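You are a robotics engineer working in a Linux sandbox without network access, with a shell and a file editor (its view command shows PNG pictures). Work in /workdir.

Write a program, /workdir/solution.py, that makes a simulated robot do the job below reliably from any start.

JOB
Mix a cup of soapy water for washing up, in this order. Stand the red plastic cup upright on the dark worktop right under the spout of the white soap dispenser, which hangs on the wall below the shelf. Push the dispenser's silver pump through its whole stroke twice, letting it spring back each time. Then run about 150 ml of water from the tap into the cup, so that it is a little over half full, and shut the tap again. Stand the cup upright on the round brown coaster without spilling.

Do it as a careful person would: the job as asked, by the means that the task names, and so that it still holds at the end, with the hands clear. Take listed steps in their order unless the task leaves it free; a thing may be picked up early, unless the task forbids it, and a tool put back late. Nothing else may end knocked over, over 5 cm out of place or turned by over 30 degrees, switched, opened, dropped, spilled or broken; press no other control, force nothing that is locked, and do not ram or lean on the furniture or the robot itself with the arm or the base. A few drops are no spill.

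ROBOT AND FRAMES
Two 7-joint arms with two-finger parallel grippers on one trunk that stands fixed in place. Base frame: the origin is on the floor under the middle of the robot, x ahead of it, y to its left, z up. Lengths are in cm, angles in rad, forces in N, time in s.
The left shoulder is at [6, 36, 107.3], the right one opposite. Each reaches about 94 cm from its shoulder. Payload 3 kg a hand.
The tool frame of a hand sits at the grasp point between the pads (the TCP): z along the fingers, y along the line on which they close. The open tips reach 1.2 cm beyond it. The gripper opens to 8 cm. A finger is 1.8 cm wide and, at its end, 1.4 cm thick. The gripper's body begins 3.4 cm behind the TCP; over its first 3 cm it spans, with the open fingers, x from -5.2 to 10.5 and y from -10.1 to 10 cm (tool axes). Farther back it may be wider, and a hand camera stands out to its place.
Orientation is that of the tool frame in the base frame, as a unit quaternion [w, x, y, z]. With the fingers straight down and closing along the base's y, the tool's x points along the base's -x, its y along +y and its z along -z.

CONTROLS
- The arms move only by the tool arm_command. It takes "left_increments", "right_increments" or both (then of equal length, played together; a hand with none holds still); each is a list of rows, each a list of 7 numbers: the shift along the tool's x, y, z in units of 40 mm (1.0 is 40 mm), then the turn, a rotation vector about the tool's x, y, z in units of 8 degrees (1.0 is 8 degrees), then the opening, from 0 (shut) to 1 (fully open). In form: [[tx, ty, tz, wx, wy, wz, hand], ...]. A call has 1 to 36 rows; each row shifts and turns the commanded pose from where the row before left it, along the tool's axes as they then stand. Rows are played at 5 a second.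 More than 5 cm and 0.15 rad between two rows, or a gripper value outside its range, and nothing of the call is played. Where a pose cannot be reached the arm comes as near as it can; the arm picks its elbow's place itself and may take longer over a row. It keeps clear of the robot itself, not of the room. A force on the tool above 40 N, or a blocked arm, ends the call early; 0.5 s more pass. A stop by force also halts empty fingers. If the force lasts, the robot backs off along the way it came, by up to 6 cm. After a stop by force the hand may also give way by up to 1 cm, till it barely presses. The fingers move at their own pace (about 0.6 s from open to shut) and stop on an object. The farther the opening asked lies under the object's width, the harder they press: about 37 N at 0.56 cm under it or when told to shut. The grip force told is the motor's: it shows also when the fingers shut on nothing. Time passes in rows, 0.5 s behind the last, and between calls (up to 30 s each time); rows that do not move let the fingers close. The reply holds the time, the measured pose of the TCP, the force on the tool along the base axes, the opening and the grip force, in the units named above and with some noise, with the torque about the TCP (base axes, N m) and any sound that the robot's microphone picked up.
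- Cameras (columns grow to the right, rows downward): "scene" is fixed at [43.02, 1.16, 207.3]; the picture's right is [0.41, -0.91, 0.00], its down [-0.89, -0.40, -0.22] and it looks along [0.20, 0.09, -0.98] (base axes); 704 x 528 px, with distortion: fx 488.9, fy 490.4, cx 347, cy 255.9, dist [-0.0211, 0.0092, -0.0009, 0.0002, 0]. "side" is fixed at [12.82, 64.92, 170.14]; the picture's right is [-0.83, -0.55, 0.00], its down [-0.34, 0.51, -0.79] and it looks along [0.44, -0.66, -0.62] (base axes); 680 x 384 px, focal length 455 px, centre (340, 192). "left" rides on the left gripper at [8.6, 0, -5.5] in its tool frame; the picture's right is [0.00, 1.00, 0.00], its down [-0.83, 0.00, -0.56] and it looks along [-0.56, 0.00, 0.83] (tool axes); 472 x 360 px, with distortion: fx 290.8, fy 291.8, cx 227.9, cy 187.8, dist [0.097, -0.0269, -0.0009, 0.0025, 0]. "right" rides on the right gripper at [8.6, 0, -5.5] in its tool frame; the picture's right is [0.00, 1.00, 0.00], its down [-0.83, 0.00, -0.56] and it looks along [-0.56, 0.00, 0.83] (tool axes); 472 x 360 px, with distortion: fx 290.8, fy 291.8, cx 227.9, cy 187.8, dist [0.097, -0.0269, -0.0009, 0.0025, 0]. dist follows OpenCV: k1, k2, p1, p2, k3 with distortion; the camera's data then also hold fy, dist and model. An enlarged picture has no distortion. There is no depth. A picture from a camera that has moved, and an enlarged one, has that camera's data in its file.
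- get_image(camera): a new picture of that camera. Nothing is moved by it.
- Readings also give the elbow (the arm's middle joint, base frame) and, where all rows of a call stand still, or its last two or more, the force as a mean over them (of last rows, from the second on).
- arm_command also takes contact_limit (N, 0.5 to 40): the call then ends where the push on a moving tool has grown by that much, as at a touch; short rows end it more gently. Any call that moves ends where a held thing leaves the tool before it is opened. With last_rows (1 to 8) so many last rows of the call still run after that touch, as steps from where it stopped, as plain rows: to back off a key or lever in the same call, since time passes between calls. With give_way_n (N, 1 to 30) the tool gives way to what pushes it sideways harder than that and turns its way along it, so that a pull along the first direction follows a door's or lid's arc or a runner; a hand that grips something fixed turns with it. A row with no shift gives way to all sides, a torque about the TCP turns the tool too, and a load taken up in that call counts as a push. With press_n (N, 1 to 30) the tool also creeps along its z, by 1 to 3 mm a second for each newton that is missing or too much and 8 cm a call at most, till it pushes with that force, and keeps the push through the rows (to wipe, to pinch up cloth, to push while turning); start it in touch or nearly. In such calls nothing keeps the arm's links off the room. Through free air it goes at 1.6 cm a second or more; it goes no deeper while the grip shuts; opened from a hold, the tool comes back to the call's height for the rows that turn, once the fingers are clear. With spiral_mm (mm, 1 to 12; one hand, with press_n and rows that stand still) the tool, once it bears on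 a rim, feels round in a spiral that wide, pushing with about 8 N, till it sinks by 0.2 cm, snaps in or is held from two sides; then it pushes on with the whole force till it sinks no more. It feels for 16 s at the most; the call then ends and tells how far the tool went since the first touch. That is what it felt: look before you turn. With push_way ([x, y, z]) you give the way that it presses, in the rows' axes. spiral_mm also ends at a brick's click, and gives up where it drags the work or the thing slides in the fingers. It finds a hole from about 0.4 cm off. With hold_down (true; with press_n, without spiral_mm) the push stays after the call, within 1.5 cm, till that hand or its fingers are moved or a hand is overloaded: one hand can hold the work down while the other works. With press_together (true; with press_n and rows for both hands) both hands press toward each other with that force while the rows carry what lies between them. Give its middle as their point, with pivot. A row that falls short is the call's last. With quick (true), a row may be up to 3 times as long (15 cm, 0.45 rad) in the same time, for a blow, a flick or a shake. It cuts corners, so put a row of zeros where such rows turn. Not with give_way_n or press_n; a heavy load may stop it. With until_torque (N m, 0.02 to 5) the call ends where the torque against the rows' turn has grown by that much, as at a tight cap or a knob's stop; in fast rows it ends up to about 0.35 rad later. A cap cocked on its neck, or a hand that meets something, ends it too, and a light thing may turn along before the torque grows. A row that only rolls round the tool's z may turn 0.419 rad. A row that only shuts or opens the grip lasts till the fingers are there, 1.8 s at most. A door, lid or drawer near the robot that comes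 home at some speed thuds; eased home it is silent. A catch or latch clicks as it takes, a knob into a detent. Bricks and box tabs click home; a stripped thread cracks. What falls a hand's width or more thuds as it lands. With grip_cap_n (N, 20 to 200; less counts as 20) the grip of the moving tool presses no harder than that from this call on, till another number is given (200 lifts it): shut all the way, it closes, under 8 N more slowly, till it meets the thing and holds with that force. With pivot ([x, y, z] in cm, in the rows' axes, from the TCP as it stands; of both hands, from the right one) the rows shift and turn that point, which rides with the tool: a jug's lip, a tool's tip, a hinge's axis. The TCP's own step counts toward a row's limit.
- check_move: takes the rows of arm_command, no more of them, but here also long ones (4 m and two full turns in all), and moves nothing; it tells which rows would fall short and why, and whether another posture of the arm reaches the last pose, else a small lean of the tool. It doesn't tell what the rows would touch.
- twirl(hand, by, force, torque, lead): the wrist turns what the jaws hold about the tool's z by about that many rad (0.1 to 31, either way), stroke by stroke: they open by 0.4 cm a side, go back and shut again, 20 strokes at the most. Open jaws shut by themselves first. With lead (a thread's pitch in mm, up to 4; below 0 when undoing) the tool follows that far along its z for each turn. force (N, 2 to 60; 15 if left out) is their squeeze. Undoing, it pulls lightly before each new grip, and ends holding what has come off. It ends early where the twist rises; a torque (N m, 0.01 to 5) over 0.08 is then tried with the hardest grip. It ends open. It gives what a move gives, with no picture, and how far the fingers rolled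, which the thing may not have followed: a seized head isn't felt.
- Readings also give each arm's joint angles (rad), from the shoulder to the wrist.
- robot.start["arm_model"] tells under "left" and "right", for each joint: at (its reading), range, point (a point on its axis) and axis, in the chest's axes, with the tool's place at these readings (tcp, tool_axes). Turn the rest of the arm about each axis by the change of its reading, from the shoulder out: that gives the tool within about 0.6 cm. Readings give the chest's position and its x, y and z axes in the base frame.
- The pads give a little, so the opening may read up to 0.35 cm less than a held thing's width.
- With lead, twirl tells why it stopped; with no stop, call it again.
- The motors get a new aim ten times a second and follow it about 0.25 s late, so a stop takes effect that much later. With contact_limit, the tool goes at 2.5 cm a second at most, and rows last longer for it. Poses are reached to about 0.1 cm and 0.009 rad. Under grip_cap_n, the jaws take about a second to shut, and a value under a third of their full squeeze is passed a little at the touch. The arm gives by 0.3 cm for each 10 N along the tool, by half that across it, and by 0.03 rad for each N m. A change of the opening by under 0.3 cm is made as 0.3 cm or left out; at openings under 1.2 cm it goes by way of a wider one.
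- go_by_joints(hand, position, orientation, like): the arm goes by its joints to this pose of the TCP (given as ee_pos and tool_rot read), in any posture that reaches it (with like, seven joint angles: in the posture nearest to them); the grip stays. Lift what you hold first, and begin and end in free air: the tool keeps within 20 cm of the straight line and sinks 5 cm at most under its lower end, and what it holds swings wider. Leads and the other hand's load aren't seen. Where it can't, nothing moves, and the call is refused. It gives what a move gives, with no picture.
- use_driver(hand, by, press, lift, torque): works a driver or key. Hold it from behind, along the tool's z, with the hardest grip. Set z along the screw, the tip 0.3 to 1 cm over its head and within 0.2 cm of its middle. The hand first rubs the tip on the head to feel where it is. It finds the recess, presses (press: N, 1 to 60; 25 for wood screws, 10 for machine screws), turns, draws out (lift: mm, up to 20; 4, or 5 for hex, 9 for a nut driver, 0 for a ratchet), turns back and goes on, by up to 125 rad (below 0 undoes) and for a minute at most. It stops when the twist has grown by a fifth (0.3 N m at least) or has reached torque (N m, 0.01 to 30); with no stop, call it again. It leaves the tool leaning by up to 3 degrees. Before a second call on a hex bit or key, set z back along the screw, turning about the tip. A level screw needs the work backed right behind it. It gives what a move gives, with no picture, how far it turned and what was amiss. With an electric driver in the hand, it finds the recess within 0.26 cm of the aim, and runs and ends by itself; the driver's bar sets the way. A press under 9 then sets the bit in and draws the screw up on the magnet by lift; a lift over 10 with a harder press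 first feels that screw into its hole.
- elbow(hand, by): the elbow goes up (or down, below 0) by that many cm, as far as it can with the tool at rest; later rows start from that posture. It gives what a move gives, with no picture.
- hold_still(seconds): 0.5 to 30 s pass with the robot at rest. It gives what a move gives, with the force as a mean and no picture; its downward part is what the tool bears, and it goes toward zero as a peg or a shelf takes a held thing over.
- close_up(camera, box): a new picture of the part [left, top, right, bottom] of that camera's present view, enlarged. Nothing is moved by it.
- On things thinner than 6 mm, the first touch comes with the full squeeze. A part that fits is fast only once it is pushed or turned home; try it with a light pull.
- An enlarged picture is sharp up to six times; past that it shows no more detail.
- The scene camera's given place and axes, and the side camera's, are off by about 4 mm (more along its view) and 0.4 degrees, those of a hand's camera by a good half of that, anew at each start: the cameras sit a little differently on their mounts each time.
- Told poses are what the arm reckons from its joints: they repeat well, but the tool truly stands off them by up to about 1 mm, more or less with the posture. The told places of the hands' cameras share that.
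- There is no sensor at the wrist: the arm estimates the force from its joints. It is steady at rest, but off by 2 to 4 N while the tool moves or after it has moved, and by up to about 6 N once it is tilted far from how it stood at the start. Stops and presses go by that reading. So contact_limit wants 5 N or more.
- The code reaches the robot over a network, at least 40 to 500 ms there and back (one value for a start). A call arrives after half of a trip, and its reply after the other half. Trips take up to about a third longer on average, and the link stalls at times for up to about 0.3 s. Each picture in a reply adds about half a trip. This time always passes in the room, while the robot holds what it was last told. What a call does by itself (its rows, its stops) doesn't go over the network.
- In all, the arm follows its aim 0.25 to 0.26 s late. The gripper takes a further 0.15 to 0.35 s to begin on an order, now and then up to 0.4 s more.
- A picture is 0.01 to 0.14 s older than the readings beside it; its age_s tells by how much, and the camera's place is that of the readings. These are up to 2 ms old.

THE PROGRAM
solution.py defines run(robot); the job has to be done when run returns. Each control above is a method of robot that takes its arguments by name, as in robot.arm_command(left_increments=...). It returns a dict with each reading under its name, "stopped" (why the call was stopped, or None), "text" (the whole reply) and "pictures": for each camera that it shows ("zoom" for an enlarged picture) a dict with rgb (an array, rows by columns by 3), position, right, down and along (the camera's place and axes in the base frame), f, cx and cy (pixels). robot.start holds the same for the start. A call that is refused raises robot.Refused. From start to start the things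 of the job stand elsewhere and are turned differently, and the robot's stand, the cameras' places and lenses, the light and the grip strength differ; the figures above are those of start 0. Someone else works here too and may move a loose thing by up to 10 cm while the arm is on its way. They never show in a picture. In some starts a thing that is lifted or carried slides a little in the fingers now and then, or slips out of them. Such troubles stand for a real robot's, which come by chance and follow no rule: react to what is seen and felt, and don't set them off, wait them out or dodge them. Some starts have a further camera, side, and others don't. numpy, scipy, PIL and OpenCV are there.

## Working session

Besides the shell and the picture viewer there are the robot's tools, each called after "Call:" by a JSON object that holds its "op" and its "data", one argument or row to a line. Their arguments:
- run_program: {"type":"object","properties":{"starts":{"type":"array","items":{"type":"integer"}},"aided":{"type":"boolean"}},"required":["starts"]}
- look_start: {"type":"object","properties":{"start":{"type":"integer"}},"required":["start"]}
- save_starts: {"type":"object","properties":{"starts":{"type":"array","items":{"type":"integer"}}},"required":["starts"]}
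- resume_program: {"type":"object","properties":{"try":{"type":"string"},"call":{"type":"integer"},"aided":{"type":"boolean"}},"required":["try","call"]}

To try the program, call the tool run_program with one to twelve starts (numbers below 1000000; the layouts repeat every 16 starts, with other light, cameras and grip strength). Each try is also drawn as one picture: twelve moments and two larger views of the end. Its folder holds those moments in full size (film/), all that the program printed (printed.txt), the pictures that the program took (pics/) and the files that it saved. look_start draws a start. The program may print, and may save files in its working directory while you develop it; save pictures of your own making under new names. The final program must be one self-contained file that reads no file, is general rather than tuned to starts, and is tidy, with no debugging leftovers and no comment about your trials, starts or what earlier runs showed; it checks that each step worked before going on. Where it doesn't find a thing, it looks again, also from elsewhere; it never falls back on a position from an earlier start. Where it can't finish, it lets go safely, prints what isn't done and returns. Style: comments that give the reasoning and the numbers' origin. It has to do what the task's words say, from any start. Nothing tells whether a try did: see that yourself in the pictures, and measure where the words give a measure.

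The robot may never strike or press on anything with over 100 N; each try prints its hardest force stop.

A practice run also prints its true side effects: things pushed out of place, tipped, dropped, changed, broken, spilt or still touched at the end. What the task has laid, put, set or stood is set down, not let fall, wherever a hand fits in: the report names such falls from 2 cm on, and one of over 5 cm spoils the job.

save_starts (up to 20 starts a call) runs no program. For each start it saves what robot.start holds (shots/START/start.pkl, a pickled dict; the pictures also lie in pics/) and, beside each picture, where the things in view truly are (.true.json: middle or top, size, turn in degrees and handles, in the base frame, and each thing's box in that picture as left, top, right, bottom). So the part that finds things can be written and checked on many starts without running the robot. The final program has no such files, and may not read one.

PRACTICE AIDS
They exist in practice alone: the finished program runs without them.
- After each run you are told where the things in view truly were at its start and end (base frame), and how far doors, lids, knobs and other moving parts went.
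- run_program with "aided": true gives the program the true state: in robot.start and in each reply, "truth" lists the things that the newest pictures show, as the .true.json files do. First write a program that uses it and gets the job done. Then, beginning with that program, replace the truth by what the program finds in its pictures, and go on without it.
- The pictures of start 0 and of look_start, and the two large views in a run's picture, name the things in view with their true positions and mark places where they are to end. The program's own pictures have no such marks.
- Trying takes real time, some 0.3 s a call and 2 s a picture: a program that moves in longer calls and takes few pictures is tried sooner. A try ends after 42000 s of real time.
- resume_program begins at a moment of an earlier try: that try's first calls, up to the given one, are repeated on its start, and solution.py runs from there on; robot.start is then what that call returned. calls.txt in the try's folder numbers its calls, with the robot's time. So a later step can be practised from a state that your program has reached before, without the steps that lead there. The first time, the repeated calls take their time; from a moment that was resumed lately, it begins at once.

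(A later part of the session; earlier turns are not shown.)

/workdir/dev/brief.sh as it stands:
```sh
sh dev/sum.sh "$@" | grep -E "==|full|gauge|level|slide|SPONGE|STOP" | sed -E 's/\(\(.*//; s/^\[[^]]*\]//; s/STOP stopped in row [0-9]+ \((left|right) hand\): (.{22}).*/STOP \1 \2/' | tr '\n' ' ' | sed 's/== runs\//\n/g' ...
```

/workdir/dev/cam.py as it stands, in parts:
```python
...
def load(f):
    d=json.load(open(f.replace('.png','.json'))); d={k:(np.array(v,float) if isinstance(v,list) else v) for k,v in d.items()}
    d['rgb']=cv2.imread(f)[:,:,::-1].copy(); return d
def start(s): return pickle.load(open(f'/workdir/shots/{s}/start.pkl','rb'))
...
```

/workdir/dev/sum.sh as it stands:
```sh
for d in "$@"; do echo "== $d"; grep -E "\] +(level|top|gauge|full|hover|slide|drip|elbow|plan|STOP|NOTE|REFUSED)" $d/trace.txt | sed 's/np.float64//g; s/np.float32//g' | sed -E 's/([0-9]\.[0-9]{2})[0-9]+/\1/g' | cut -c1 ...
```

```bash
cd /workdir; cat src/40_job.py | head -420
```

```text
# ---------------------------------------------------------------- the job

class Slipped(NotDone):
    """The cup has left the fingers, or has slid so far that it needs a fresh grip."""


class Job:
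    def __init__(self, robot):
        self.robot, self.readings = robot, dict(robot.start)
        self.left, self.right = (Arm(robot, side, self.readings) for side in ("left", "right"))
        self.home_joints = self.left.read("joint angles")
        self.kitchen = self.nozzle = self.button = self.spot = self.cup = self.coaster = None
        self.lever_sightings, self.sponge = [], []
        self.stand = None           # where the cup has been put for the soap
        self.handle = None          # the right hand's pose on the shut tap, while it is at the lever
        self.holding, self.secure, self.heading = False, False, 0.0
        self.slide = np.zeros(4)    # how far the held cup is shifted (x, y, z) and tilted from its proper seat

    def pose(self, x, y, z, heading, pitch):
        return self.kitchen.base([x, y, z]), hand_axes(self.kitchen.yaw + heading, pitch)

    def aloft(self, place):
        """A place nearby where the left hand is over the cup and the rack, and before the dispenser."""
        x, y, z = self.kitchen.local(place)
        return self.kitchen.base([min(x, -13), y, max(z, ALOFT)])

    def travel(self, place, axes):
        self.left.move((self.aloft(self.left.place), self.left.axes))
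        self.left.keep_elbow_up()
        self.left.move((self.aloft(place), axes), (place, axes))
        self.left.keep_elbow_up()

    # ------------------------------------------------------------ looking round

    def fixed_views(self):
        for camera in ("scene", "side"):
            if camera in self.robot.start["pictures"]:
                yield View(self.robot.get_image(camera=camera)["pictures"][camera])

    def find_kitchen(self):
        self.kitchen = find_sink([View(self.robot.start["pictures"][side]) for side in ("left", "right")])
        for step in ([5, -8, 3], [-5, 12, 0]):
            if self.kitchen is None:
                for arm in (self.left, self.right):
                    arm.move((arm.place + step, arm.axes))
                self.kitchen = find_sink([self.left.look(), self.right.look()]) or find_sink(list(self.fixed_views()))
        if self.kitchen is None:
            raise NotDone("the sink is not to be seen")

    def calibrated_look(self, arm, x, y, z, heading):
        """Face the wall, correct the hand camera's place by its pads, and give the picture."""
        for rise in (0, 5, 10):
            arm.move(self.pose(x, y, z + rise, heading, 51))
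            view = arm.look()
            shift = camera_shift(view)
            if shift is not None:
                arm.shift, view.eye = shift, view.eye + shift @ view.axes
                return view
        raise NotDone(f"the {arm.side} camera does not show the fingers")

    def sight_tube(self, view, tube):
        """A line of sight to the middle of a part of the tap, in a list that is empty if it isn't seen."""
        low, high = self.kitchen.base(tube[:2])
        aside = find_tube(view, low, high, tube[2], reach=1 + tube[2])
        return [] if aside is None else [(view.eye, (low + high) / 2 + aside)]

    def find_tap(self):
        self.right.move(self.pose(-36, -8, 136, 0, 55))
        views = [self.calibrated_look(self.right, -32, -8, 118, 10)]
        for viewpoint in (WATCH, (-33, -15, 119, 30, 50), (-26, -25, 117, 50, 48)):
            self.right.move(self.pose(*viewpoint))
            views.append(self.right.look())
            sightings = [s for view in views for s in self.sight_tube(view, NOZZLE)]
            self.lever_sightings = [s for view in views for s in self.sight_tube(view, LEVER)]
            if len(sightings) > 1 and len(self.lever_sightings) > 1:
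                self.nozzle = crossing(sightings)[0]
                return
        raise NotDone("the tap is not to be seen")

    def locate_button(self, near):
        """The pump's face, from two pictures 12 cm apart."""
        x, y, z = self.kitchen.local(near)
        for back in (11, 14, 9):
            sightings = []
            for aside in (6, -6):
                self.left.move(self.pose(x - back, y + aside, z + 2, 0, PITCH))
                view = self.left.look()
                sightings.append((view.eye, find_button(view, self.kitchen, near)))
            if all(point is not None for _, point in sightings):
                button, miss = crossing(sightings)
                if miss < 0.25 and np.linalg.norm(button - near) < 2:
                    return button
        raise NotDone("the pump is not to be seen")

    def find_dispenser(self):
        label = find_label(self.calibrated_look(self.left, -30, LANE_Y, 128, 0), self.kitchen)
        for aside in (-8, 8):
            if label is None:
                self.left.move(self.pose(-22, LANE_Y + aside, 130, 0, PITCH))
                label = find_label(self.left.look(), self.kitchen)
        if label is None:
            raise NotDone("the soap dispenser is not to be seen")
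        self.button = self.locate_button(label + self.kitchen.axes @ BUTTON_FROM_LABEL)
        self.spot = np.append((self.button - SOAP_AHEAD * level(self.kitchen.yaw))[:2], WORKTOP)

    def floor(self, place):
        """The height of what a cup at this place stands on."""
        return WORKTOP + COASTER[1][0] * (apart(place, self.coaster) < COASTER[1][1])

    def survey(self):
        """Find the cup, the coaster and the sponge from above, with the left hand empty."""
        self.left.move((self.aloft(self.left.place), self.left.axes))
        cup = coaster = None
        for x, y, pitch in ((-41, LANE_Y, 106), (-30, LANE_Y + 6, 92), (-41, LANE_Y - 8, 120)):
            # Rows let the arm's posture wander; high up here there is room to bring it back.
            self.left.move(self.pose(-33, y, 132, 15, 70))
            self.left.swing(*self.pose(x, y, 132, 0, pitch), self.home_joints)
            view = self.left.look()
            if cup is None:
                cup = find_cup(view, self.kitchen)
                self.sponge = [view.on_plane(pixel, (WORKTOP + SPONGE_HEIGHT) * UP, UP)
                               for patch in outlines(green_mask(view), 200) for pixel in patch[::8]]
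            if coaster is None:
                coaster = find_coaster(view, self.kitchen)
            if cup is not None and coaster is not None:
                self.cup, self.coaster = cup, coaster
                trace('survey', self.cup, self.coaster, len(self.sponge))  #DEV
                return
        raise NotDone("no upright cup is to be seen" if cup is None else "the coaster is not to be seen")

    def look_down_at_cup(self):
        """Place the cup afresh from above and behind, and the coaster too if it shows; gives the picture."""
        for _ in range(2):
            x, y, _ = self.kitchen.local(self.cup)
            self.travel(*self.pose(np.clip(x - 8, -46, -13), y, 119, 0, 92))
            view = self.left.look()
            coaster = find_coaster(view, self.kitchen)
            if coaster is not None:
                self.coaster = coaster
            cup = find_cup(view, self.kitchen, self.floor(self.cup))
            trace('down at', cup, coaster)  #DEV
            if cup is not None:
                self.cup = cup
                return view
            self.survey()
        raise NotDone("the cup is not to be seen from close by")

    def look_round(self):
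        self.find_kitchen()
        self.find_tap()
        self.find_dispenser()
        trace('kitchen', self.kitchen.origin, self.kitchen.yaw, 'nozzle', self.nozzle, 'button', self.button)  #DEV
        self.survey()

    # ------------------------------------------------------------ handling the cup

    def by_cup(self, foot, heading, back=0.0):
        """The left hand's pose with the cup upright at foot, or that far behind it and a little higher."""
        frame = turn(UP, self.kitchen.yaw + heading) @ turn([0, 1, 0], -self.slide[3])
        axes = frame @ hand_axes(0, PITCH)
        grip = foot + GRIP_HEIGHT * UP - frame @ self.slide[:3]
        return grip - GRIP_AHEAD * axes[:, 2] - back * frame[:, 0] + 0.6 * max(back - 3, 0) * UP, axes

    def heading_for(self, foot):
        """The heading within reach that best keeps the hand's 20 cm wide body off the rack and the wall."""
        x, y, _ = self.kitchen.local(foot)

        def merit(heading):         # the body's ends are balls of 2.5 cm, 4.7 cm behind the cup and 7.8 cm aside
            ends = np.array([[-4.7, 7.8, 0], [-4.7, -7.8, 0]]) @ turn(UP, heading).T + [x, y, 0]
            return min(RACK_Y - ends[0, 1] - 2.5, WALL_X - ends[1, 0] - 2.5, 2.5) - 0.01 * abs(heading - 10)

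        for heading in sorted(range(0, 100, 10), key=merit, reverse=True):
            place, axes = self.by_cup(foot, heading, back=9)
            if self.left.reaches((self.aloft(place), axes), (place, axes), self.by_cup(foot, heading)):
                return heading
        raise NotDone(f"the left hand does not reach {foot.round()}")

    def face_cup(self):
        """Bring the open hand up to the cup in three stages, with a look at each, as it may have been moved."""
        for _ in range(5):
            self.heading = self.heading_for(self.cup)
            place = self.by_cup(self.cup, self.heading, back=9)[0]
            self.travel(np.append(place[:2], ALOFT), hand_axes(self.kitchen.yaw + self.heading, 62))
            for back in (9, 5.5, None):
                seen = find_cup(self.left.look(), self.kitchen, self.floor(self.cup))
                trace('face', self.heading, self.left.place, seen)  #DEV
                if seen is None:
                    self.survey()
                    break
                self.cup, moved = seen, apart(seen, self.cup)
                if moved > 1.5:
                    break
                if back is None:
                    return
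                self.left.move(self.by_cup(self.cup, self.heading, back), speed=10)
        raise NotDone("the cup does not stay where it is seen")

    def cup_in_fingers(self):
        view = self.left.look()
        place, axes = self.left.pose()
        return held_cup(view, place + GRIP_AHEAD * axes[:, 2], axes @ hand_axes(0, PITCH).T)

    def take_cup(self):
        for _ in range(4):
            self.face_cup()
            if not self.left.play([self.by_cup(self.cup, self.heading, back) for back in (3, 0)], speed=5):
                seat = self.cup_in_fingers()
                trace('between', seat)  #DEV
                if seat is not None and np.abs(seat[:2]).max() < 1.0:
                    self.left.jaws(SNUG, grip_cap_n=20)         # the softest grip, for a thin wall
                    self.holding = self.secure = self.gripping()
                    trace('grip', self.left.read("finger_gap"), self.left.read("finger_force"))  #DEV
                    if self.holding:
                        return
            self.let_go()
        raise NotDone("the cup could not be gripped")

    def gripping(self):
        """Whether the fingers press on something. They may still be closing, so a no is read twice."""
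        if self.left.read("finger_force") < 3:
            self.left.jaws(SNUG)
        return bool(self.left.read("finger_force") >= 3)

    def check_hold(self):
        if not self.gripping():
            raise Slipped("the cup slipped out of the fingers")

    def check_seat(self):
        if not self.secure:
            raise Slipped("the cup slid in the fingers")

    def measure_slide(self):
        """See how the cup sits in the fingers now, so that the next pose makes up for it.

        The pads reach 2.7 cm down from the rim and 0.9 cm past the cup's middle. Once a good part
        of that is used up, the grip would not stand another slide.
        """
        seat = self.cup_in_fingers()
        if seat is None or np.abs(seat[:3]).max() > 0.6 or abs(seat[3]) > 4.5: trace('slide', seat)  #DEV
        self.secure = seat is not None and seat[0] < 0.6 and seat[2] > -0.6 and abs(seat[3]) < 9
        if seat is not None:
            self.slide = seat * (np.abs(seat) > [0.2, 0.2, 0.3, 3])     # less than this is the fit's own error

    def held_foot(self):
        return self.left.pose()[0] - self.by_cup(np.zeros(3), self.heading)[0]

    def carry(self, *feet, speed=CARRY):
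        try:
            self.left.move(*[self.by_cup(foot, self.heading) for foot in feet], speed=speed, spin=20)
        except Stopped as stop:
            if "left the tool" in str(stop):
                raise Slipped("the cup came loose in the fingers") from stop
            raise
        self.check_hold()

    def meets_sponge(self, a, b):
        """Whether the cup would come too near the sponge between a and b: nearer than at either end."""
        gaps = [min((apart(point, edge) for edge in self.sponge), default=np.inf) for point in np.linspace(a, b, 30)]
        return min(gaps) < min(CUP[1][1] + 1, gaps[0] - 0.2, gaps[-1] - 0.2) or min(gaps) < CUP[0][1]

    def route(self, goal, heading):
        """The corners (x, y, heading) of the held cup's way to goal."""
        def corner(x, y, turned):
            return np.append(self.kitchen.base([x, y, 0])[:2], turned)

        (x0, y0, _), (x1, y1, _) = self.kitchen.local([self.held_foot(), goal])
        route = [corner(x0, y0, self.heading), corner(x1, y1, heading)]
        if min(y0, y1) < SINK_WIDTH / 2 - 8 < max(y0, y1):
            # To or from the tap: before the plug on the sink's rim, and with the hand turned before it gets there.
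            bend = [corner(-24, 32, TAP_HEADING + 25), corner(-24, 14, TAP_HEADING + 7)]
            route[1:1] = bend if y0 > y1 else bend[::-1]
        # The sponge lies at the rack's side of the strip, so the way round it is along the sink's side.
        if self.meets_sponge(*route[:2]):
            route.insert(1, corner(x0, LANE_Y - 2, (route[0][2] + route[1][2]) / 2))
        if self.meets_sponge(*route[-2:]):
            route.insert(-1, corner(x1, LANE_Y - 2, (route[-2][2] + route[-1][2]) / 2))
        return route

    def carry_to(self, goal, heading, any_seat=False):
        """Carry the cup low, so that it cannot fall far, till it hangs over goal; look at it every 10 cm."""
        route = self.route(goal, heading)
        for a, b in zip(route, route[1:]):
            height = WORKTOP + (SPONGE_HEIGHT + 1.2 if self.meets_sponge(a, b) else HOVER)
            if height > 93: trace('plan OVER SPONGE', a, b)  #DEV
            points = np.linspace(a, b, 2 + int(apart(a, b) / 10))
            for point in points if height > self.held_foot()[2] + 0.5 else points[1:]:
                if not any_seat:
                    self.check_seat()
                # The cup is round, so the heading may give way where the wrist's range runs out.
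                foot = np.append(point[:2], height)
                self.heading = next((turned for turned in point[2] + np.array([0, 12, -12, 24])
                                     if self.left.reaches(self.by_cup(foot, turned))), point[2])
                if self.heading != point[2]: trace('slide HEADING', point, self.heading)  #DEV
                self.carry(foot)
                self.left.keep_elbow_up()
                self.measure_slide()
        self.carry(np.append(goal[:2], WORKTOP + HOVER))

    def touch_down(self):
        """Lower the cup until it bears on what is under it."""
        self.cup = self.held_foot()
        self.cup[2] = self.floor(self.cup)
        touched = self.left.play([self.by_cup(self.cup - 0.8 * UP, self.heading)], speed=0.4, contact_limit=5)
        trace('down', self.held_foot() - self.cup, self.left.force(), bool(touched))  #DEV

    def let_go(self):
        """Open the fingers and draw them back from round the cup."""
        self.left.jaws(8)
        self.holding, self.slide = False, np.zeros(4)
        place, axes = self.left.place, self.left.axes
        ahead = np.cross(axes[:, 1], UP)
        self.left.move((place - 3 * ahead + 0.3 * UP, axes), (place - 7 * ahead + 4 * UP, axes), speed=6)

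    def put_aside(self):
        """Stand the cup on the nearest free part of the worktop, if it is still in the fingers, and let go."""
        lane = self.kitchen.base([[x, LANE_Y + y, WORKTOP] for x in range(-44, -5, 2) for y in (-4, -2, 0, 2)])
        free = [place for place in lane if apart(place, self.coaster) > TOUCHING + 1.5
                and all(apart(place, edge) > 7 for edge in self.sponge)]        # room for the open fingers
        for _ in range(3):
            if self.gripping():
                try:
                    # A move that was cut short has left its turn unfinished.
                    self.heading = np.degrees(np.arctan2(*self.left.axes[1::-1, 2])) - self.kitchen.yaw
                    self.measure_slide()
                    foot = self.held_foot()
                    landed = foot[2] < WORKTOP + 0.35 and self.kitchen.local(foot)[1] > SINK_WIDTH / 2 + CUP[0][1]
                    if not landed:
                        nearest = min(free, key=lambda place: apart(place, foot))
                        self.carry_to(nearest, self.heading_for(nearest), any_seat=True)
                    self.touch_down()
                    break
                except Slipped:
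                    continue
        self.let_go()

    def with_cup(self, action):
        """Do something with the cup in hand; if it slips, put it down, find it and take it again."""
        for _ in range(6):
            if not self.holding:
                self.take_cup()
            try:
                return action()
            except Slipped as slip:
                print(f"Taking a fresh grip: {slip}.")
                self.put_aside()
                self.survey()
        raise NotDone("the cup keeps slipping")

    # ------------------------------------------------------------ soap

    def plan_room(self):
        """Where the cup is to stand, and how the coaster has to be pushed for that, if at all.

        The cup must be on the worktop itself. Its mouth is 7 cm wide, so it may stand a little off
        the spout's line if that spares the coaster a long way. The coaster stays off the sink's rim,
        the rack and the wall, and so does the cup that pushes it.
        """
        spot, coaster = self.kitchen.local([self.spot, self.coaster])

        def fits(place, radius):
            return place[0] < WALL_X - radius and SINK_WIDTH / 2 + radius < place[1] < RACK_Y - radius

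        plans = []
        for length in np.arange(0, 9, 0.1):
            for way in map(level, range(0, 360, 5) if length else [0]):
                end = coaster + length * way
                aside = max(TOUCHING + 0.4 - apart(end, spot), 0)
                if aside <= 1.3 and (not length or fits(end, 5.1) and fits(coaster - (TOUCHING + 1) * way, 3.3)):
                    stand = self.kitchen.base(spot + aside * (spot - end) / apart(end, spot))
                    plans.append((max(length - 3.5, 0) + 0.1 * length + aside ** 2 / 2, stand, length * way))
        if not plans:
            raise NotDone("the coaster cannot be pushed from under the dispenser")
        _, stand, push = min(plans, key=lambda plan: plan[0])
        return stand, self.kitchen.axes @ push

    def push_coaster(self, push):
        """Nudge the coaster along with the cup's foot; it is too wide and too flat for the fingers."""
        way = push / np.linalg.norm(push)
        start, end = self.coaster - (TOUCHING + 1) * way, self.coaster + push - TOUCHING * way
        self.carry_to(start, self.heading_for(start))
        self.touch_down()
        skim = (self.held_foot()[2] + 0.15 - WORKTOP) * UP
        self.carry(start + UP, speed=2)
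        self.carry(start + skim, end + skim, end - 0.5 * way + skim, speed=2)
        self.coaster = self.coaster + push

    def put_under_spout(self):
        self.stand, push = self.plan_room()
        trace('plan', self.stand - self.spot, push)  #DEV
        if np.linalg.norm(push) > 0.25:
            self.push_coaster(push)
        self.carry_to(self.stand, self.heading_for(self.stand))
        self.touch_down()
        self.let_go()

    def stand_under_spout(self):
        for _ in range(4):
            if self.stand is not None:
                self.look_down_at_cup()
                if apart(self.cup, self.stand) < 0.8 and apart(self.cup, self.coaster) > TOUCHING - 0.2:
                    return
            self.with_cup(self.put_under_spout)
        raise NotDone("the cup does not stand under the dispenser")

    def pump(self):
        """One whole stroke with the shut fingertips; none if the cup has gone meanwhile. Gives the count."""
        ahead, axes = level(self.kitchen.yaw), hand_axes(self.kitchen.yaw, PITCH)
        touch = self.button - 1.5 * ahead + 0.3 * UP        # at this pitch the tips lead the TCP by 1.5 cm
        before = find_cup(self.right.look(), self.kitchen)
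        self.left.move((touch - 7 * ahead, axes))
        self.left.jaws(0)
        self.left.move((touch - 0.6 * ahead, axes), speed=5)
        now = find_cup(self.right.look(), self.kitchen)
        trace('watch', before, now)  #DEV
        waiting = before is None or now is not None and apart(now, before) < 2.5
        through = waiting and self.left.press_home(touch + STROKE * ahead, ahead, axes, doubt=0.45)
        self.left.move((touch - 4 * ahead, axes), speed=3)
        self.left.jaws(8)
        if waiting and not through:
            raise NotDone("the pump did not go through its stroke")
```

```bash
cd /workdir; sed -n '420,640p' src/40_job.py
```

```text
            raise NotDone("the pump did not go through its stroke")
        if (self.locate_button(self.button) - self.button) @ ahead > 0.7 * STROKE:
            raise NotDone("the pump did not spring back")
        return int(through)

    def add_soap(self):
        strokes = 0
        for _ in range(5):
            self.stand_under_spout()
            strokes += self.pump()
            if strokes == 2:
                return
        raise NotDone("the cup does not stay under the dispenser")

    # ------------------------------------------------------------ water

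    def grip_lever(self):
        """Take the lever from the right front, where the wrist keeps off the spout, which swivels at a touch."""
        def handle():
            return self.kitchen.base(HANDLE) + crossing(self.lever_sightings)[0] - self.kitchen.base(LEVER[:2]).mean(axis=0)

        axes = hand_axes(self.kitchen.yaw + 40, 22)
        self.right.move(self.pose(*BESIDE_TAP))
        for back in (8, 5, 6.5):
            self.right.move((handle() - back * axes[:, 2], axes), speed=8)
            close = self.sight_tube(self.right.look(), LEVER)
            self.lever_sightings += 4 * close           # from a third of the range it counts for more
            if close and back < 8:
                break
        else:
            raise NotDone("the tap's lever is not to be seen")
        self.right.jaws(LEVER_GAP)
        self.right.move((handle() - 0.3 * axes[:, 2], axes), speed=3)
        gap = self.right.jaws(0, grip_cap_n=30)
        self.handle = self.right.pose()
        trace('lever', handle(), gap, self.right.force())  #DEV
        if abs(gap - 2 * LEVER[2]) > 0.5:
            self.leave_lever()
            raise NotDone("the tap's lever is not in the fingers")

    def open_tap(self, degrees):
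        place, axes = self.handle
        swing = turn(-self.kitchen.axes[:, 1], degrees)
        if self.right.play([(place + LEVER_ARM * (swing @ UP - UP), swing @ axes)], speed=1.5, spin=10):
            raise NotDone("the tap's lever does not move")

    def shut_tap(self):
        """Press the lever home and open the fingers there, since any way back would open it again."""
        (place, axes), ahead = self.handle, level(self.kitchen.yaw)
        if self.right.opening:
            self.right.jaws(0)
        for _ in range(3):          # again if the force guard has drawn the hand back
            self.right.press_home(place, ahead, axes, doubt=0.15)
            if (place - self.right.pose()[0]) @ ahead < 0.06:
                break
        self.right.jaws(LEVER_GAP)

    def leave_lever(self):
        (place, axes), self.handle = self.handle, None
        self.right.jaws(LEVER_GAP)
        self.right.move((place - 7 * axes[:, 2], axes), speed=5)
        self.right.move(self.pose(*BESIDE_TAP), self.pose(*WATCH))

    def weigh(self):
        """The time, and the left hand's load in ml. Only differences with both arms at rest mean anything."""
        self.readings.update(self.robot.hold_still(seconds=0.8))
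        self.check_hold()
        return self.readings["clock"] - 0.4, -self.left.read("mean force")[2] * ML_PER_NEWTON

    def run_water(self, amount):
        """Run a thin stream and add it up by its weight. Gives the lever's angle and the seconds of full flow.

        Every move shifts the force reading by up to 60 ml, so the flow is measured at rest and
        bridged over the moves. It is about 5 ml/s at 4 degrees; a stiff lever lags and needs more.
        """
        volume, flow, since = 0.0, 0.0, self.readings["clock"]
        for degrees in range(4, 14):
            self.open_tap(degrees)
            loads = [self.weigh() for _ in range(5)]
            before, flow = flow, rate(loads)
            volume += (before + flow) / 2 * (loads[0][0] - since)
            trace('open', degrees, round(flow, 2), round(volume), self.right.pose()[0] - self.handle[0], self.right.force())  #DEV
            if flow > 2.5:
                break
            volume, since = volume + flow * (loads[-1][0] - loads[0][0]), loads[-1][0]
        else:
            raise NotDone("no water arrives in the cup")
        while volume + flow * (loads[-1][0] - loads[0][0] + SHUTTING) < amount:
            loads.append(self.weigh())
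            flow = rate(loads)
            if rate(loads[-6:]) < 1:
                raise NotDone("the water has stopped arriving in the cup")
        trace('full', round(flow, 2), round(volume + flow * (loads[-1][0] - loads[0][0] + SHUTTING)))  #DEV
        return degrees, volume / flow + loads[-1][0] - loads[0][0] + SHUTTING

    def stop_water(self):
        for _ in range(3):
            self.shut_tap()
            drip = rate([self.weigh() for _ in range(8)])
            trace('drip', round(drip, 2))  #DEV
            if drip < 1.0:          # the reading itself drifts by up to 0.8 ml/s
                self.leave_lever()
                return
        raise NotDone("the tap still runs")

    def gauge(self):
        """The ml in the held cup as the right hand's camera sees them, or None."""
        self.measure_slide()
        for viewpoint in OVER_CUP:
            self.right.move(self.pose(*viewpoint))
            seen = water_in_cup(self.right.look(), self.held_foot())
            trace('gauge', seen, LAST)  #DEV
            if seen is not None:
                break
        self.right.move(self.pose(*WATCH))
        return seen

    def hold_under_tap(self):
        # The stream falls 1.3 cm beyond the cup's middle, well clear of the gripper behind it.
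        self.carry_to(self.nozzle - 1.3 * level(self.kitchen.yaw + TAP_HEADING), TAP_HEADING)
        self.check_seat()

    def add_water(self):
        """Fill short by weight, which is only good to about 25 ml, then top up by the waterline."""
        self.survey()
        self.with_cup(self.hold_under_tap)
        self.grip_lever()
        volume, flow = WATER - 30, None
        degrees, seconds = self.run_water(volume)
        for _ in range(5):
            self.stop_water()
            seen = self.gauge()
            if seen is not None and abs(seen - volume) < 45:    # further off, that edge is not the waterline
                volume = seen
            if volume > WATER - 4:                              # the shortest run of the tap gives about 8 ml
                return
            flow = flow or volume / seconds
            self.grip_lever()
            self.open_tap(degrees)
            time.sleep(max((WATER + 4 - volume) / flow - SHUTTING, 0))
            trace('top', round(flow, 2), round((WATER - volume) / flow, 1))  #DEV
            volume = WATER
        raise NotDone("the water does not rise in the cup")

    # ------------------------------------------------------------ onto the coaster

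    def put_on_coaster(self):
        """Hang the cup over the coaster and lower it only once the coaster shows on both sides of it."""
        last = self.coaster
        # If it has been moved, it may now be under the camera or hidden behind the cup.
        detours = [self.kitchen.base([np.clip(self.kitchen.local(last)[0] + step, -50, 0), LANE_Y, WORKTOP])
                   for step in (-8, 8, 0)]
        for _ in range(7):
            self.carry_to(self.coaster, self.heading_for(self.coaster))
            seen = coaster_past_cup(self.left.look(), self.coaster)
            trace('hover', self.heading, self.coaster, seen, LAST)  #DEV
            if seen is not None and apart(seen, self.coaster) < 1.0:
                self.touch_down()
                self.let_go()
                return
            if seen is None and self.coaster is last:
                seen = next((c for c in (find_coaster(view, self.kitchen) for view in self.fixed_views())
                             if c is not None), None)
            if seen is None and not detours:
                break
            self.coaster = detours.pop(0) if seen is None else seen
        raise NotDone("the coaster is not to be seen")

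    def serve(self):
        dev_serve(self)  #DEV
        for _ in range(3):
            self.with_cup(self.put_on_coaster)
            view = self.look_down_at_cup()
            if apart(self.cup, self.coaster) < 1.3:     # the foot is wholly on it up to 2.1 cm
                break
        else:
            raise NotDone("the cup does not stand in the middle of the coaster")
        self.left.move(self.pose(-30, LANE_Y, 132, 0, 90))
        seen = water_in_cup(view, self.cup)
        trace('level', seen, LAST)  #DEV
        if seen is None or abs(seen - WATER) > 25:
            print("Not sure of the amount: " + ("no waterline shows." if seen is None else f"{seen:.0f} ml show."))

    def let_go_safely(self):
        """Shut the tap if it is in hand, and put the cup down on a free part of the worktop if it is."""
        steps = [] if self.handle is None else [self.shut_tap, self.leave_lever]
        if self.holding:
            steps.append(self.put_aside)
        for step in steps:
            try:
                step()
            except (NotDone, self.robot.Refused) as trouble:
                print(f"While letting go: {trouble}.")


def rate(loads):
    """How fast the load grows, in ml/s."""
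    return np.polyfit(*np.transpose(loads), 1)[0]


def run(robot):
    job = Job(robot)
    steps = [("finding the things", job.look_round), ("two strokes of soap into the cup", job.add_soap),
             ("150 ml of water into the cup", job.add_water), ("the cup onto the coaster", job.serve)]
    for number, (_, step) in enumerate(steps):
        try:
            step()
        except (NotDone, robot.Refused) as trouble:
            print(f"Stopped: {trouble}. Not done: {', '.join(name for name, _ in steps[number:])}.")
            job.let_go_safely()
            return
    print("The cup of soapy water stands on the coaster.")
```

```bash
cd /workdir; sh dev/brief.sh runs/022_*; for s in 63 69; do echo == $s; tail -12 runs/022_start$s/trace.txt | cut -c1-260; cat runs/022_start$s/printed.txt | tail; ls runs/022_start$s; done; cat dev/log.py
```

```text
022_start62  full 4.89 127  gauge 127.71   gauge 150.71   level 147.78  
022_start63  full 4.58 120  gauge 130.53   gauge 153.65  
022_start64    STOP left the force on the tool   full 4.07 123  gauge 136.22   gauge 158.08   level 150.71  
022_start65  full 5.59 125  gauge 127.71   gauge 139.09   gauge 152.17   slide [ 0.27 -0.02  0.1   5.71]  slide [ 0.33 -0.05  0.25  7.39]  slide [0.27 0.   0.31 7.28]  slide [ 0.35 -0.02  0.22  7.56]  slide [ 0.32 -0.04  0.26  7.39]  slide [ 0.29 -0.06  0.34  7.19]  level 146.32  
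022_start66  full 5.23 127  gauge 124.90   gauge 149.24   level 141.97  
022_start67  full 3.64 122  gauge 122.11   gauge 156.60   level 156.60  
022_start68  slide [-0.32  0.01 -1.28  6.28]  slide [-0.31  0.01 -1.28  6.34]  full 4.29 122  gauge 124.90   gauge 155.12   level 146.32  
022_start69    STOP left the force on the tool   full 4.83 122  gauge 143.42   gauge 155.12  
022_start70    STOP left the force on the tool   full 3.94 121  gauge 133.37   gauge 153.65   level 155.12  
022_start71  full 4.2 122  gauge 127.71   gauge 155.12   level 150.71  
022_start72  full 5.02 125  gauge 124.90   gauge 144.87   gauge 153.65   slide [ 0.59 -0.13  0.78  6.05]  level 150.71  
022_start73  slide [-0.2   0.11 -0.66  7.53]  slide [-0.19  0.09 -0.63  7.53]  slide [-0.23  0.05 -0.62  7.15]  slide [-0.19 -0.01 -0.61  7.28]  full 5.23 123  gauge 136.22   gauge 150.71   level 147.78  
== 63
[209 t327]    home 0.25 0.32 [-7.7 -3.6  3.1] None
[210 t328]    home 0.17 0.23 [-8.7 -3.3  2.8] None
[211 t330]    home 0.1 0.11 [-9.2 -3.4  4.9] None
[212 t333]    home 0.1 0.0 [-9.  -3.3  5.2] None
[213 t335]    home 0.1 -0.07 [-9.5 -3.2  4.9] None
[214 t338]    home 0.1 -0.08 [-14.6  -3.5   6.8] None
[215 t340]    home 0.1 -0.08 [-16.7  -2.7   6.6] None
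[216 t342]    home 0.1 -0.09 [-20.5  -2.7   6.8] None
[225 t357] drip -0.27
[232 t368] gauge 153.65094890702008 (np.float32(0.105557576), np.float64(6.599999999999999), np.float64(10.349999999999998), np.float64(0.6651022197472969))
[254 t395] hover 40.0 [48.15 26.36 91.  ] [48.55 26.36 91.  ] 20.119550781250005
[255 t399] down [0.08 0.04 0.81] [ 0.  -3.8  1. ] False
Stopped: the left arm does not reach [ 42.  22. 103.]. Not done: the cup onto the coaster.
calls.txt
film
film.png
log.pkl
pics
printed.txt
solution.py
trace.txt
== 69
[209 t336]    home 0.45 0.45 [-7.3 -1.4  0.5] None
[210 t337]    home 0.3 0.31 [-11.8  -0.8  -0.1] None
[211 t338]    home 0.16 0.12 [-14.2  -0.3   0. ] None
[212 t341]    home 0.1 0.01 [-14.3  -0.2   0.9] None
[213 t343]    home 0.1 -0.08 [-14.8   0.1   0.6] None
[214 t346]    home 0.1 -0.08 [-17.7  -0.1   0.6] None
[215 t348]    home 0.1 -0.08 [-21.   -0.5   0.5] None
[216 t351]    home 0.1 -0.09 [-24.1  -0.9   0.5] None
[225 t366] drip -0.08
[232 t378] gauge 155.1266866107142 (np.float32(0.11769954), np.float64(6.349999999999999), np.float64(10.049999999999997), np.float64(0.7995937955958681))
[256 t408] hover 20.0 [37.07 16.73 91.  ] [37.27 16.93 91.  ] 26.256533203125006
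[257 t411] down [0.1  0.15 0.79] [ 3.4  0.1 -1. ] False
Stopped: the left arm does not reach [ 30.  14. 103.]. Not done: the cup onto the coaster.
calls.txt
film
film.png
log.pkl
pics
printed.txt
solution.py
trace.txt


# ---- DEV logging wrapper
import pickle as _pk
_TR=[]
def trace(*a):
    _TR.append(f'[{SPY.n} t{SPY.t:.0f}] '+' '.join(str(x) for x in a))
def dev_serve(job):
    if not FAKE_MOVE: return
    rng=np.random.default_rng(int(job.coaster[0]*1000))
    for _ in range(99):
        c=job.coaster+rng.uniform(4,10)*level(rng.uniform(0,360)); x,y,_=job.kitchen.local(c)
        if -46<x<1 and 32<y<45 and all(apart(c,e)>5.5 for e in job.sponge): break
    trace('hover FAKE',job.coaster,c); job.coaster=c
FAKE_MOVE=False
class _Spy:
    def __init__(s, r): s.r=r; s.start=r.start; s.Refused=r.Refused; s.log=[]; s.n=0; s.t=0
    def __getattr__(s, name):
        f=getattr(s.r,name)
        def call(**k):
            s.n+=1
            try: rep=f(**k)
            except s.r.Refused as e: trace('REFUSED',name,e); raise
            s.t=rep.get('clock',s.t)
            s.log.append((s.n,name,{a:(b if 'incre' not in a else len(b)) for a,b in k.items()},{a:b for a,b in rep.items() if a!='pictures'}))
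            if rep.get('stopped') and 'as much as was asked' not in rep['stopped']: trace('  STOP',rep['stopped'][:160])
            if 'chest axes' in rep['text']:
                rest=[l for l in rep['text'].split('chest axes')[1].split('\n')[1:] if l and not l.startswith('stop') and 'mean force' not in l]
                if rest: trace('  NOTE',rest)
            return rep
        return call
_run=run
def run(robot):
    global SPY
    SPY=_Spy(robot); np.set_printoptions(suppress=True,precision=2,linewidth=170)
    try: _run(SPY)
    finally:
        _pk.dump(SPY.log,open('log.pkl','wb')); open('trace.txt','w').write('\n'.join(_TR)+'\n')
```

```bash
cd /workdir; cat > dev/tail.py <<'E'
import pickle,sys,numpy as np
np.set_printoptions(suppress=True,precision=2,linewidth=200)
L=pickle.load(open(sys.argv[1]+'/log.pkl','rb'))
for n,name,k,r in L[-int(sys.argv[2]):]:
    if name in('get_image',): print(n,name); continue
    if name=='check_move': print(n,name,r['text'][:230].replace('\n',' ')); continue
    print(n,name,k,np.array(r['left_ee_pos']),np.array(r['left_joint angles']),np.array(r['left_elbow']),np.array(r['left_ft_force']),r['left_finger_gap'],r['stopped'])
E
python3 dev/tail.py runs/022_start63 16; python3 dev/tail.py runs/022_start69 16
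```

```text
243 get_image
244 check_move every row is in reach
245 arm_command {'left_increments': 13} [ 53.17  15.11 101.06] [-1.5   0.45  1.82  2.52 -1.99  0.38  1.74] [ 14.81  47.31 136.59] [-1.2 -2.5 -0.4] 7.06 None
246 get_image
247 check_move every row is in reach
248 arm_command {'left_increments': 9} [ 50.35  20.53 101.03] [-1.72  0.55  2.13  2.68 -1.75  0.82  1.92] [ 10.99  49.61 136.6 ] [ 0.2 -2.9 -0.5] 7.06 None
249 get_image
250 check_move every row is in reach
251 arm_command {'left_increments': 9} [ 47.79  26.02 101.03] [-2.42  0.36  2.85  2.71 -1.29  0.87  2.07] [  4.82  40.2  139.69] [-0.2 -3.5  0.4] 7.06 None
252 get_image
253 arm_command {'left_increments': 1} [ 47.79  26.03 101.04] [-2.42  0.36  2.85  2.71 -1.29  0.87  2.07] [  4.82  40.2  139.69] [-0.2 -3.4  0.4] 7.06 None
254 get_image
255 arm_command {'contact_limit': 5, 'left_increments': 22} [ 47.87  26.07 100.85] [-2.42  0.35  2.85  2.71 -1.3   0.87  2.07] [  5.01  40.2  139.68] [ 0.  -3.8  1. ] 7.06 None
256 arm_command {'left_increments': 1} [ 47.88  26.07 100.86] [-2.41  0.35  2.85  2.71 -1.3   0.87  2.07] [  5.01  40.2  139.68] [ 0.1 -3.   1.9] 8.0 None
257 arm_command {'left_increments': 8} [ 42.49  21.65 104.91] [-2.2   0.52  2.88  2.73 -1.12  1.11  2.03] [  2.6   44.41 138.69] [ 0.2 -1.8  1.7] 8.0 None
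258 arm_command {'left_increments': 2} [ 42.44  21.6  104.01] [-2.2   0.5   2.87  2.74 -1.15  1.1   2.07] [  2.9   44.   138.79] [-0.3 -3.   3. ] 8.0 None
245 get_image
246 check_move every row is in reach
247 arm_command {'left_increments': 13} [ 53.75  15.13 100.98] [-1.46  0.45  1.78  2.5  -2.    0.38  1.73] [ 15.3  47.3 136.5] [ 1.8 -1.5 -1.2] 7.05 None
248 get_image
249 check_move every row is in reach
250 arm_command {'left_increments': 13} [ 45.16  15.91 100.91] [-1.71  0.62  2.23  2.77 -1.78  0.81  1.9 ] [ 10.5   50.99 135.99] [ 2.8  1.2 -0.4] 7.05 None
251 get_image
252 check_move every row is in reach
253 arm_command {'left_increments': 13} [ 36.68  16.64 100.66] [-2.05  0.61  2.85  2.92 -1.3   0.96  2.07] [  2.79  47.3  137.8 ] [ 3.4  0.9 -1.6] 7.05 None
254 get_image
255 arm_command {'left_increments': 1} [ 36.65  16.54 100.62] [-2.04  0.6   2.85  2.91 -1.3   0.96  2.07] [  2.9   47.3  137.81] [ 2.8  0.5 -1.1] 7.05 None
256 get_image
257 arm_command {'contact_limit': 5, 'left_increments': 22} [ 36.75  16.69 100.45] [-2.05  0.6   2.85  2.92 -1.31  0.95  2.08] [  2.9   47.21 137.8 ] [ 3.4  0.1 -1. ] 7.05 None
258 arm_command {'left_increments': 1} [ 36.75  16.68 100.46] [-2.05  0.6   2.85  2.92 -1.31  0.95  2.08] [  2.9   47.21 137.8 ] [ 3.  -0.6  0.8] 8.0 None
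259 arm_command {'left_increments': 8} [ 30.08  14.35 104.56] [-1.71  0.79  2.85  2.91 -1.1   1.28  2.06] [  5.92  52.9  135.19] [ 3.3 -0.2 -1.3] 8.0 None
260 arm_command {'left_increments': 2} [ 30.21  14.37 104.16] [-1.72  0.78  2.85  2.91 -1.11  1.28  2.07] [  5.99  52.6  135.39] [ 3.2 -0.4  0.8] 8.0 None
```

View /workdir/runs/022_start63/film.png

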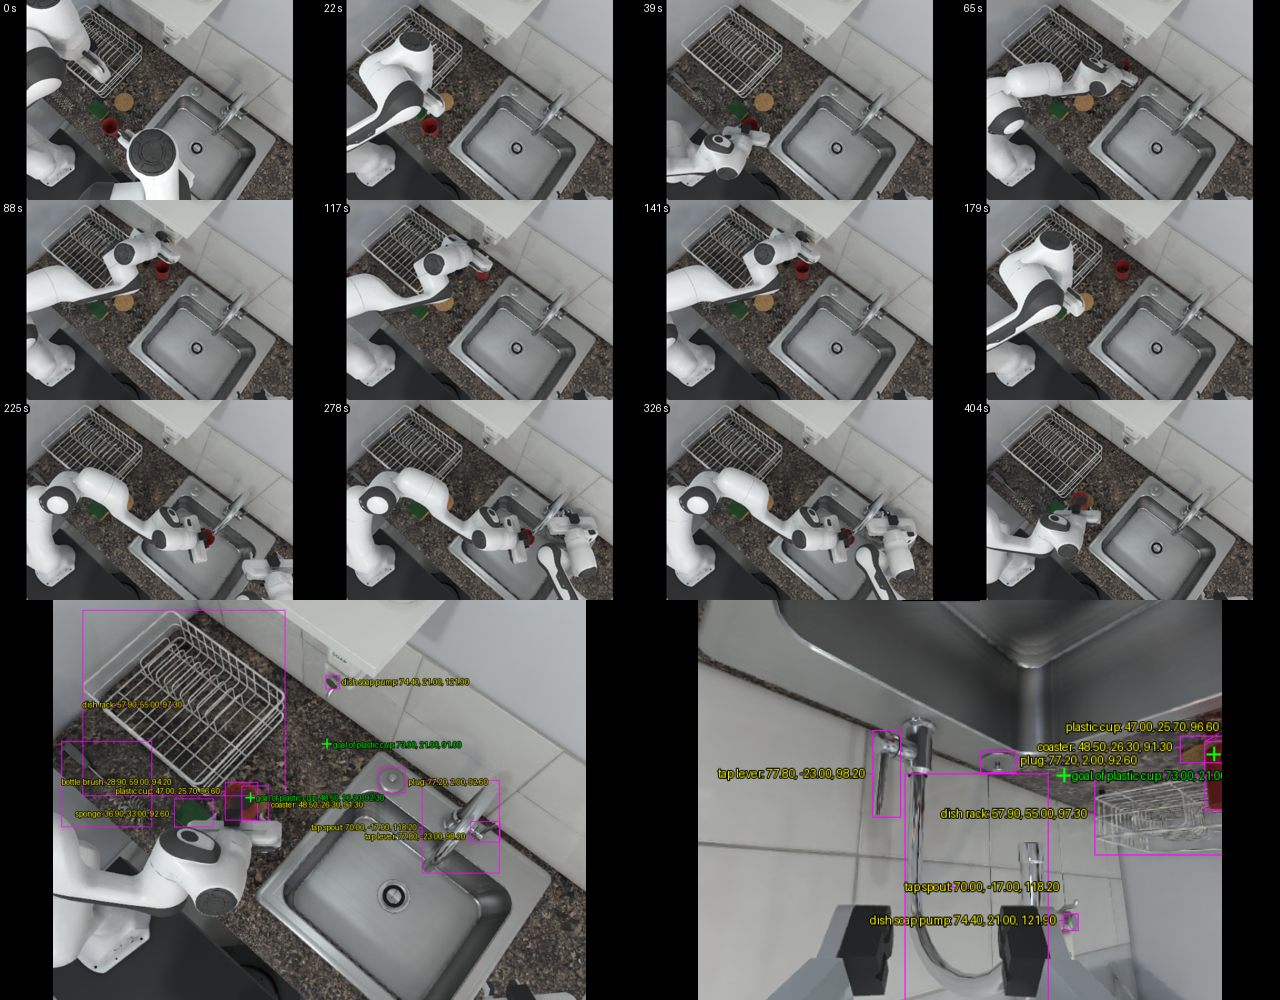

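```bash
cd /workdir; cat > dev/lim.py <<'E'
import pickle,sys,numpy as np,glob
np.set_printoptions(suppress=True,precision=2,linewidth=200)
S=pickle.load(open(glob.glob('shots/*/start.pkl')[0],'rb'))
M=S['arm_model']['left']
if len(sys.argv)<2: print(M); sys.exit()
J=M['joints'] if isinstance(M,dict) and 'joints' in M else M
R=np.array([j['range'] for j in J])
for run in sys.argv[1:]:
    L=pickle.load(open(run+'/log.pkl','rb'))
    out=[]
    for side in ('left','right'):
        R=np.array([j['range'] for j in S['arm_model'][side]['joints']])
        Q=[(n,np.array(r[side+'_joint angles'])) for n,name,k,r in L if side+'_joint angles' in r]
        m=np.array([np.minimum(q-R[:,0],R[:,1]-q) for n,q in Q])
        for j in range(7):
            ns=[Q[i][0] for i in np.where(m[:,j]<0.12)[0]]
            if ns: out.append(f'{side[0]}q{j+1}:{m[:,j].min():.2f}@{ns[0]}..{ns[-1]}({len(ns)})')
    print(run[5:],len(L),' '.join(out))
E
python3 dev/lim.py; python3 dev/lim.py runs/021_* runs/022_*; grep -h "down \[" runs/022_*/trace.txt | cut -c1-90
```

```text
{'at': [0.12305, -0.3543, 0.11484, 1.48737, 0.04398, 2.00556, 0.24941], 'range': [[-2.86234, 2.86234], [-1.72788, 1.72788], [-2.86234, 2.86234], [0.10472, 3.03687], [-2.86234, 2.86234], [-0.57596, 3.12414], [-3.64774, 2.07694]], 'point': [[6.0, 36.0, 0.0], [6.0, 36.0, 0.0], [-4.88, 37.35, 29.64], [2.63, 35.46, 32.48], [32.92, 27.38, 56.14], [32.92, 27.38, 56.14], [41.45, 25.2, 45.44]], 'axis': [[0.0, 0.0, -1.0], [0.1228, 0.9924, 0.0], [0.3443, -0.0426, -0.9379], [0.2287, 0.9727, 0.0398], [-0.8788, 0.2238, -0.4215], [0.2469, 0.969, -0.0001], [-0.0003, 0.0002, 1.0]], 'slides': [False, False, False, False, False, False, False], 'tcp': [41.46, 25.2, 35.44], 'tool_axes': [[-1.0, 0.0, -0.0003], [0.0, 1.0, -0.0002], [0.0003, -0.0002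, -1.0]]}
[49 t77] down [-0.03 -0.05 -0.02] [-0.4 -0.4  1.8] True
[245 t447] down [-0.06 -0.05  0.09] [-1.  -0.3  1.2] True
[49 t65] down [-0.07 -0.01 -0.07] [-1.9 -3.6  3.2] True
[255 t399] down [0.08 0.04 0.81] [ 0.  -3.8  1. ] False
[46 t69] down [-0.05 -0.05  0.01] [3.5 1.5 2.6] True
[247 t422] down [0.05 0.11 0.05] [3.6 2.7 3.7] True
[44 t46] down [-0.06 -0.02 -0.13] [0.2 0.5 1.4] True
[283 t382] down [-0.07  0.    0.19] [0.9 1.6 0.2] True
[54 t68] down [-0.06 -0.09  0.06] [-1.7 -0.1 -1.5] True
[65 t81] down [ 0.04 -0.01  0.04] [-1.2 -1.2 -0.7] True
[265 t396] down [ 0.02 -0.07 -0.07] [-2.4 -1.6 -0.6] True
[43 t57] down [0.06 0.05 0.  ] [-0.9 -0.9  0.6] True
[54 t75] down [-0.07 -0.07  0.01] [-1.2  0.8  1.2] True
[258 t414] down [-0.03 -0.04 -0.09] [-1.2  0.3  0.6] True
[39 t40] down [-0.02 -0.05  0.13] [-0.8 -0.4  0.4] True
[73 t80] down [ 0.   -0.06 -0.01] [-0.4  0.8  0.2] True
[271 t359] down [-0.04  0.    0.28] [-0.6 -0.6  1.2] True
[56 t77] down [-0.05 -0.02  0.05] [ 2.  -0.4  2. ] True
[257 t411] down [0.1  0.15 0.79] [ 3.4  0.1 -1. ] False
[56 t70] down [ 0.04  0.09 -0.01] [ 3.2 -2.7  1.7] True
[67 t84] down [ 0.02  0.   -0.01] [ 0.4 -0.5  1.3] True
[274 t392] down [ 0.06 -0.04  0.07] [ 1.3 -2.2  0. ] True
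[67 t83] down [-0.02 -0.03 -0.07] [0.3 1.1 0.3] True
[270 t410] down [ 0.    0.03 -0.05] [ 0.9 -0.4  1.1] True
[56 t66] down [-0.05 -0.02  0.  ] [1.1 1.4 1. ] True
[67 t80] down [0.04 0.01 0.  ] [1.  2.8 1.2] True
[302 t423] down [ 0.01 -0.04  0.11] [-0.5  1.8  1.5] True
[46 t55] down [ 0.09 -0.04 -0.05] [-2.1  1.5  0.4] True
[125 t160] down [0.08 0.05 0.14] [ 0.3  1.4 -1. ] True
[273 t365] down [-0.01 -0.01 -0.02] [ 0.4  0.6 -1.6] TrueTraceback (most recent call last):
  File "/workdir/dev/lim.py", line 7, in <module>
    R=np.array([j['range'] for j in J])
                ~^^^^^^^^^
TypeError: string indices must be integers, not 'str'
```

```bash
cd /workdir; cat dev/post.py; python3 dev/post.py runs/022_start69 | tail -45 | cut -c1-200
```

```text
import sys,pickle; sys.path.insert(0,'/workdir/dev')
import numpy as np
from scipy.spatial.transform import Rotation as Ro
np.set_printoptions(suppress=True,precision=1,linewidth=170)
L=pickle.load(open(sys.argv[1]+'/log.pkl','rb')); h=sys.argv[2] if len(sys.argv)>2 else 'left'
last=None
for n,name,k,r in L:
    if h+'_joint angles' not in r: continue
    q=np.array(r[h+'_joint angles'])
    if last is None or np.abs(q-last).max()>0.3:
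        print(n,name[:5],np.array(r[h+'_ee_pos']),q,'elb',np.array(r[h+'_elbow']).round()); last=q
1 arm_c [ 39.6  28.1 139.9] [ 0.1 -0.5  0.1  1.7  0.   1.9  0.2] elb [ -1.  36. 139.]
6 arm_c [ 48.1  19.9 128. ] [ 0.1 -0.7  0.3  2.4 -0.1  0.8  0.4] elb [ -9.  35. 137.]
8 arm_c [ 63.2  27.  124.6] [-0.  -0.3  0.2  2.3 -0.2  0.3  0.3] elb [  4.  34. 140.]
10 arm_c [ 63.2  15.1 124.7] [-0.1 -0.2  0.5  2.2 -0.4  0.4  0.7] elb [  6.  32. 140.]
13 arm_c [ 45.1  19.9 131.9] [ 0.  -0.6  0.3  2.1 -0.   1.3  0.6] elb [ -5.  34. 138.]
14 go_by [ 37.2  20.  132. ] [ 0.1 -0.4  0.2  1.8  0.2  2.   0.3] elb [  0.  35. 140.]
19 arm_c [ 26.8  21.  113. ] [ 0.  -1.2  0.7  2.7  0.2  1.5  1.3] elb [-22.  31. 124.]
20 elbow [ 26.9  21.  113. ] [ 0.7 -0.9  0.2  2.7 -0.3  1.5  1.9] elb [-10.  48. 133.]
22 arm_c [ 26.8  20.9 103. ] [ 0.4 -0.9  0.8  2.9 -0.2  1.3  2. ] elb [-15.  38. 132.]
26 arm_c [31.8 28.7 99.4] [ 0.4 -0.8  0.4  3.  -0.6  1.1  2.1] elb [-11.  39. 135.]
40 arm_c [ 39.5  18.2 100.9] [ 0.3 -0.5  0.4  2.9 -1.   0.7  2. ] elb [ -4.  36. 138.]
47 arm_c [ 56.1  19.6 101. ] [ 0.1 -0.1  0.3  2.5 -1.4  0.5  2. ] elb [ 10.  33. 140.]
53 arm_c [ 72.4  20.7 101. ] [-0.   0.3  0.2  2.  -1.5  0.3  1.7] elb [ 23.  35. 135.]
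59 arm_c [ 65.2  19.4 112.9] [ 0.  -0.1  0.2  2.2 -1.   0.4  1.3] elb [ 12.  34. 139.]
60 arm_c [ 65.   20.8 118.9] [ 0.1  0.2  0.2  1.5 -0.   1.5  0.3] elb [ 19.  33. 137.]
63 arm_c [ 65.3  20.9 122.1] [ 0.  -0.2  0.2  2.2 -0.5  0.3  0.6] elb [  8.  34. 140.]
86 arm_c [ 64.9  20.6 118.9] [ 0.   0.2  0.2  1.5 -0.   1.5  0.3] elb [ 19.  34. 137.]
89 arm_c [ 65.4  20.9 122.2] [-0.1 -0.2  0.3  2.2 -0.4  0.3  0.6] elb [  8.  34. 140.]
110 arm_c [ 45.1  20.  132. ] [ 0.1 -0.6  0.3  2.1 -0.   1.3  0.6] elb [ -5.  34. 138.]
111 go_by [ 37.2  20.  132. ] [ 0.2 -0.4  0.2  1.8  0.2  2.   0.4] elb [  1.  35. 140.]
116 arm_c [ 63.2  18.9 112.9] [ 0.  -0.1  0.3  2.2 -0.3  0.7  0.7] elb [ 11.  34. 140.]
118 arm_c [ 63.4  19.2 103. ] [-0.1  0.   0.3  2.3 -1.5  0.3  1.8] elb [ 16.  34. 138.]
133 arm_c [ 53.6  15.2 100.9] [-1.3  1.   1.7  2.6 -2.   0.8  1.5] elb [ 20.  58. 127.]
139 arm_c [ 53.7  -2.6 100.8] [-0.8  1.   1.5  2.3 -2.   0.8  1.4] elb [ 31.  48. 125.]
140 elbow [ 53.6  -2.7 100.8] [-0.6  0.5  1.3  2.2 -1.9  0.4  1.6] elb [ 24.  40. 134.]
147 arm_c [ 57.5 -15.8 100.7] [-0.2  0.8  1.1  1.8 -1.8  0.5  1.3] elb [ 32.  34. 127.]
241 arm_c [ 53.8  -2.7 100.9] [-0.6  0.5  1.3  2.2 -1.9  0.3  1.6] elb [ 24.  39. 134.]
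244 arm_c [ 53.7   6.2 100.6] [-1.   0.3  1.5  2.4 -2.   0.3  1.8] elb [ 19.  41. 137.]
247 arm_c [ 53.8  15.1 101. ] [-1.5  0.5  1.8  2.5 -2.   0.4  1.7] elb [ 15.  47. 136.]
250 arm_c [ 45.2  15.9 100.9] [-1.7  0.6  2.2  2.8 -1.8  0.8  1.9] elb [ 10.  51. 136.]
253 arm_c [ 36.7  16.6 100.7] [-2.   0.6  2.9  2.9 -1.3  1.   2.1] elb [  3.  47. 138.]
259 arm_c [ 30.1  14.3 104.6] [-1.7  0.8  2.9  2.9 -1.1  1.3  2.1] elb [  6.  53. 135.]
```

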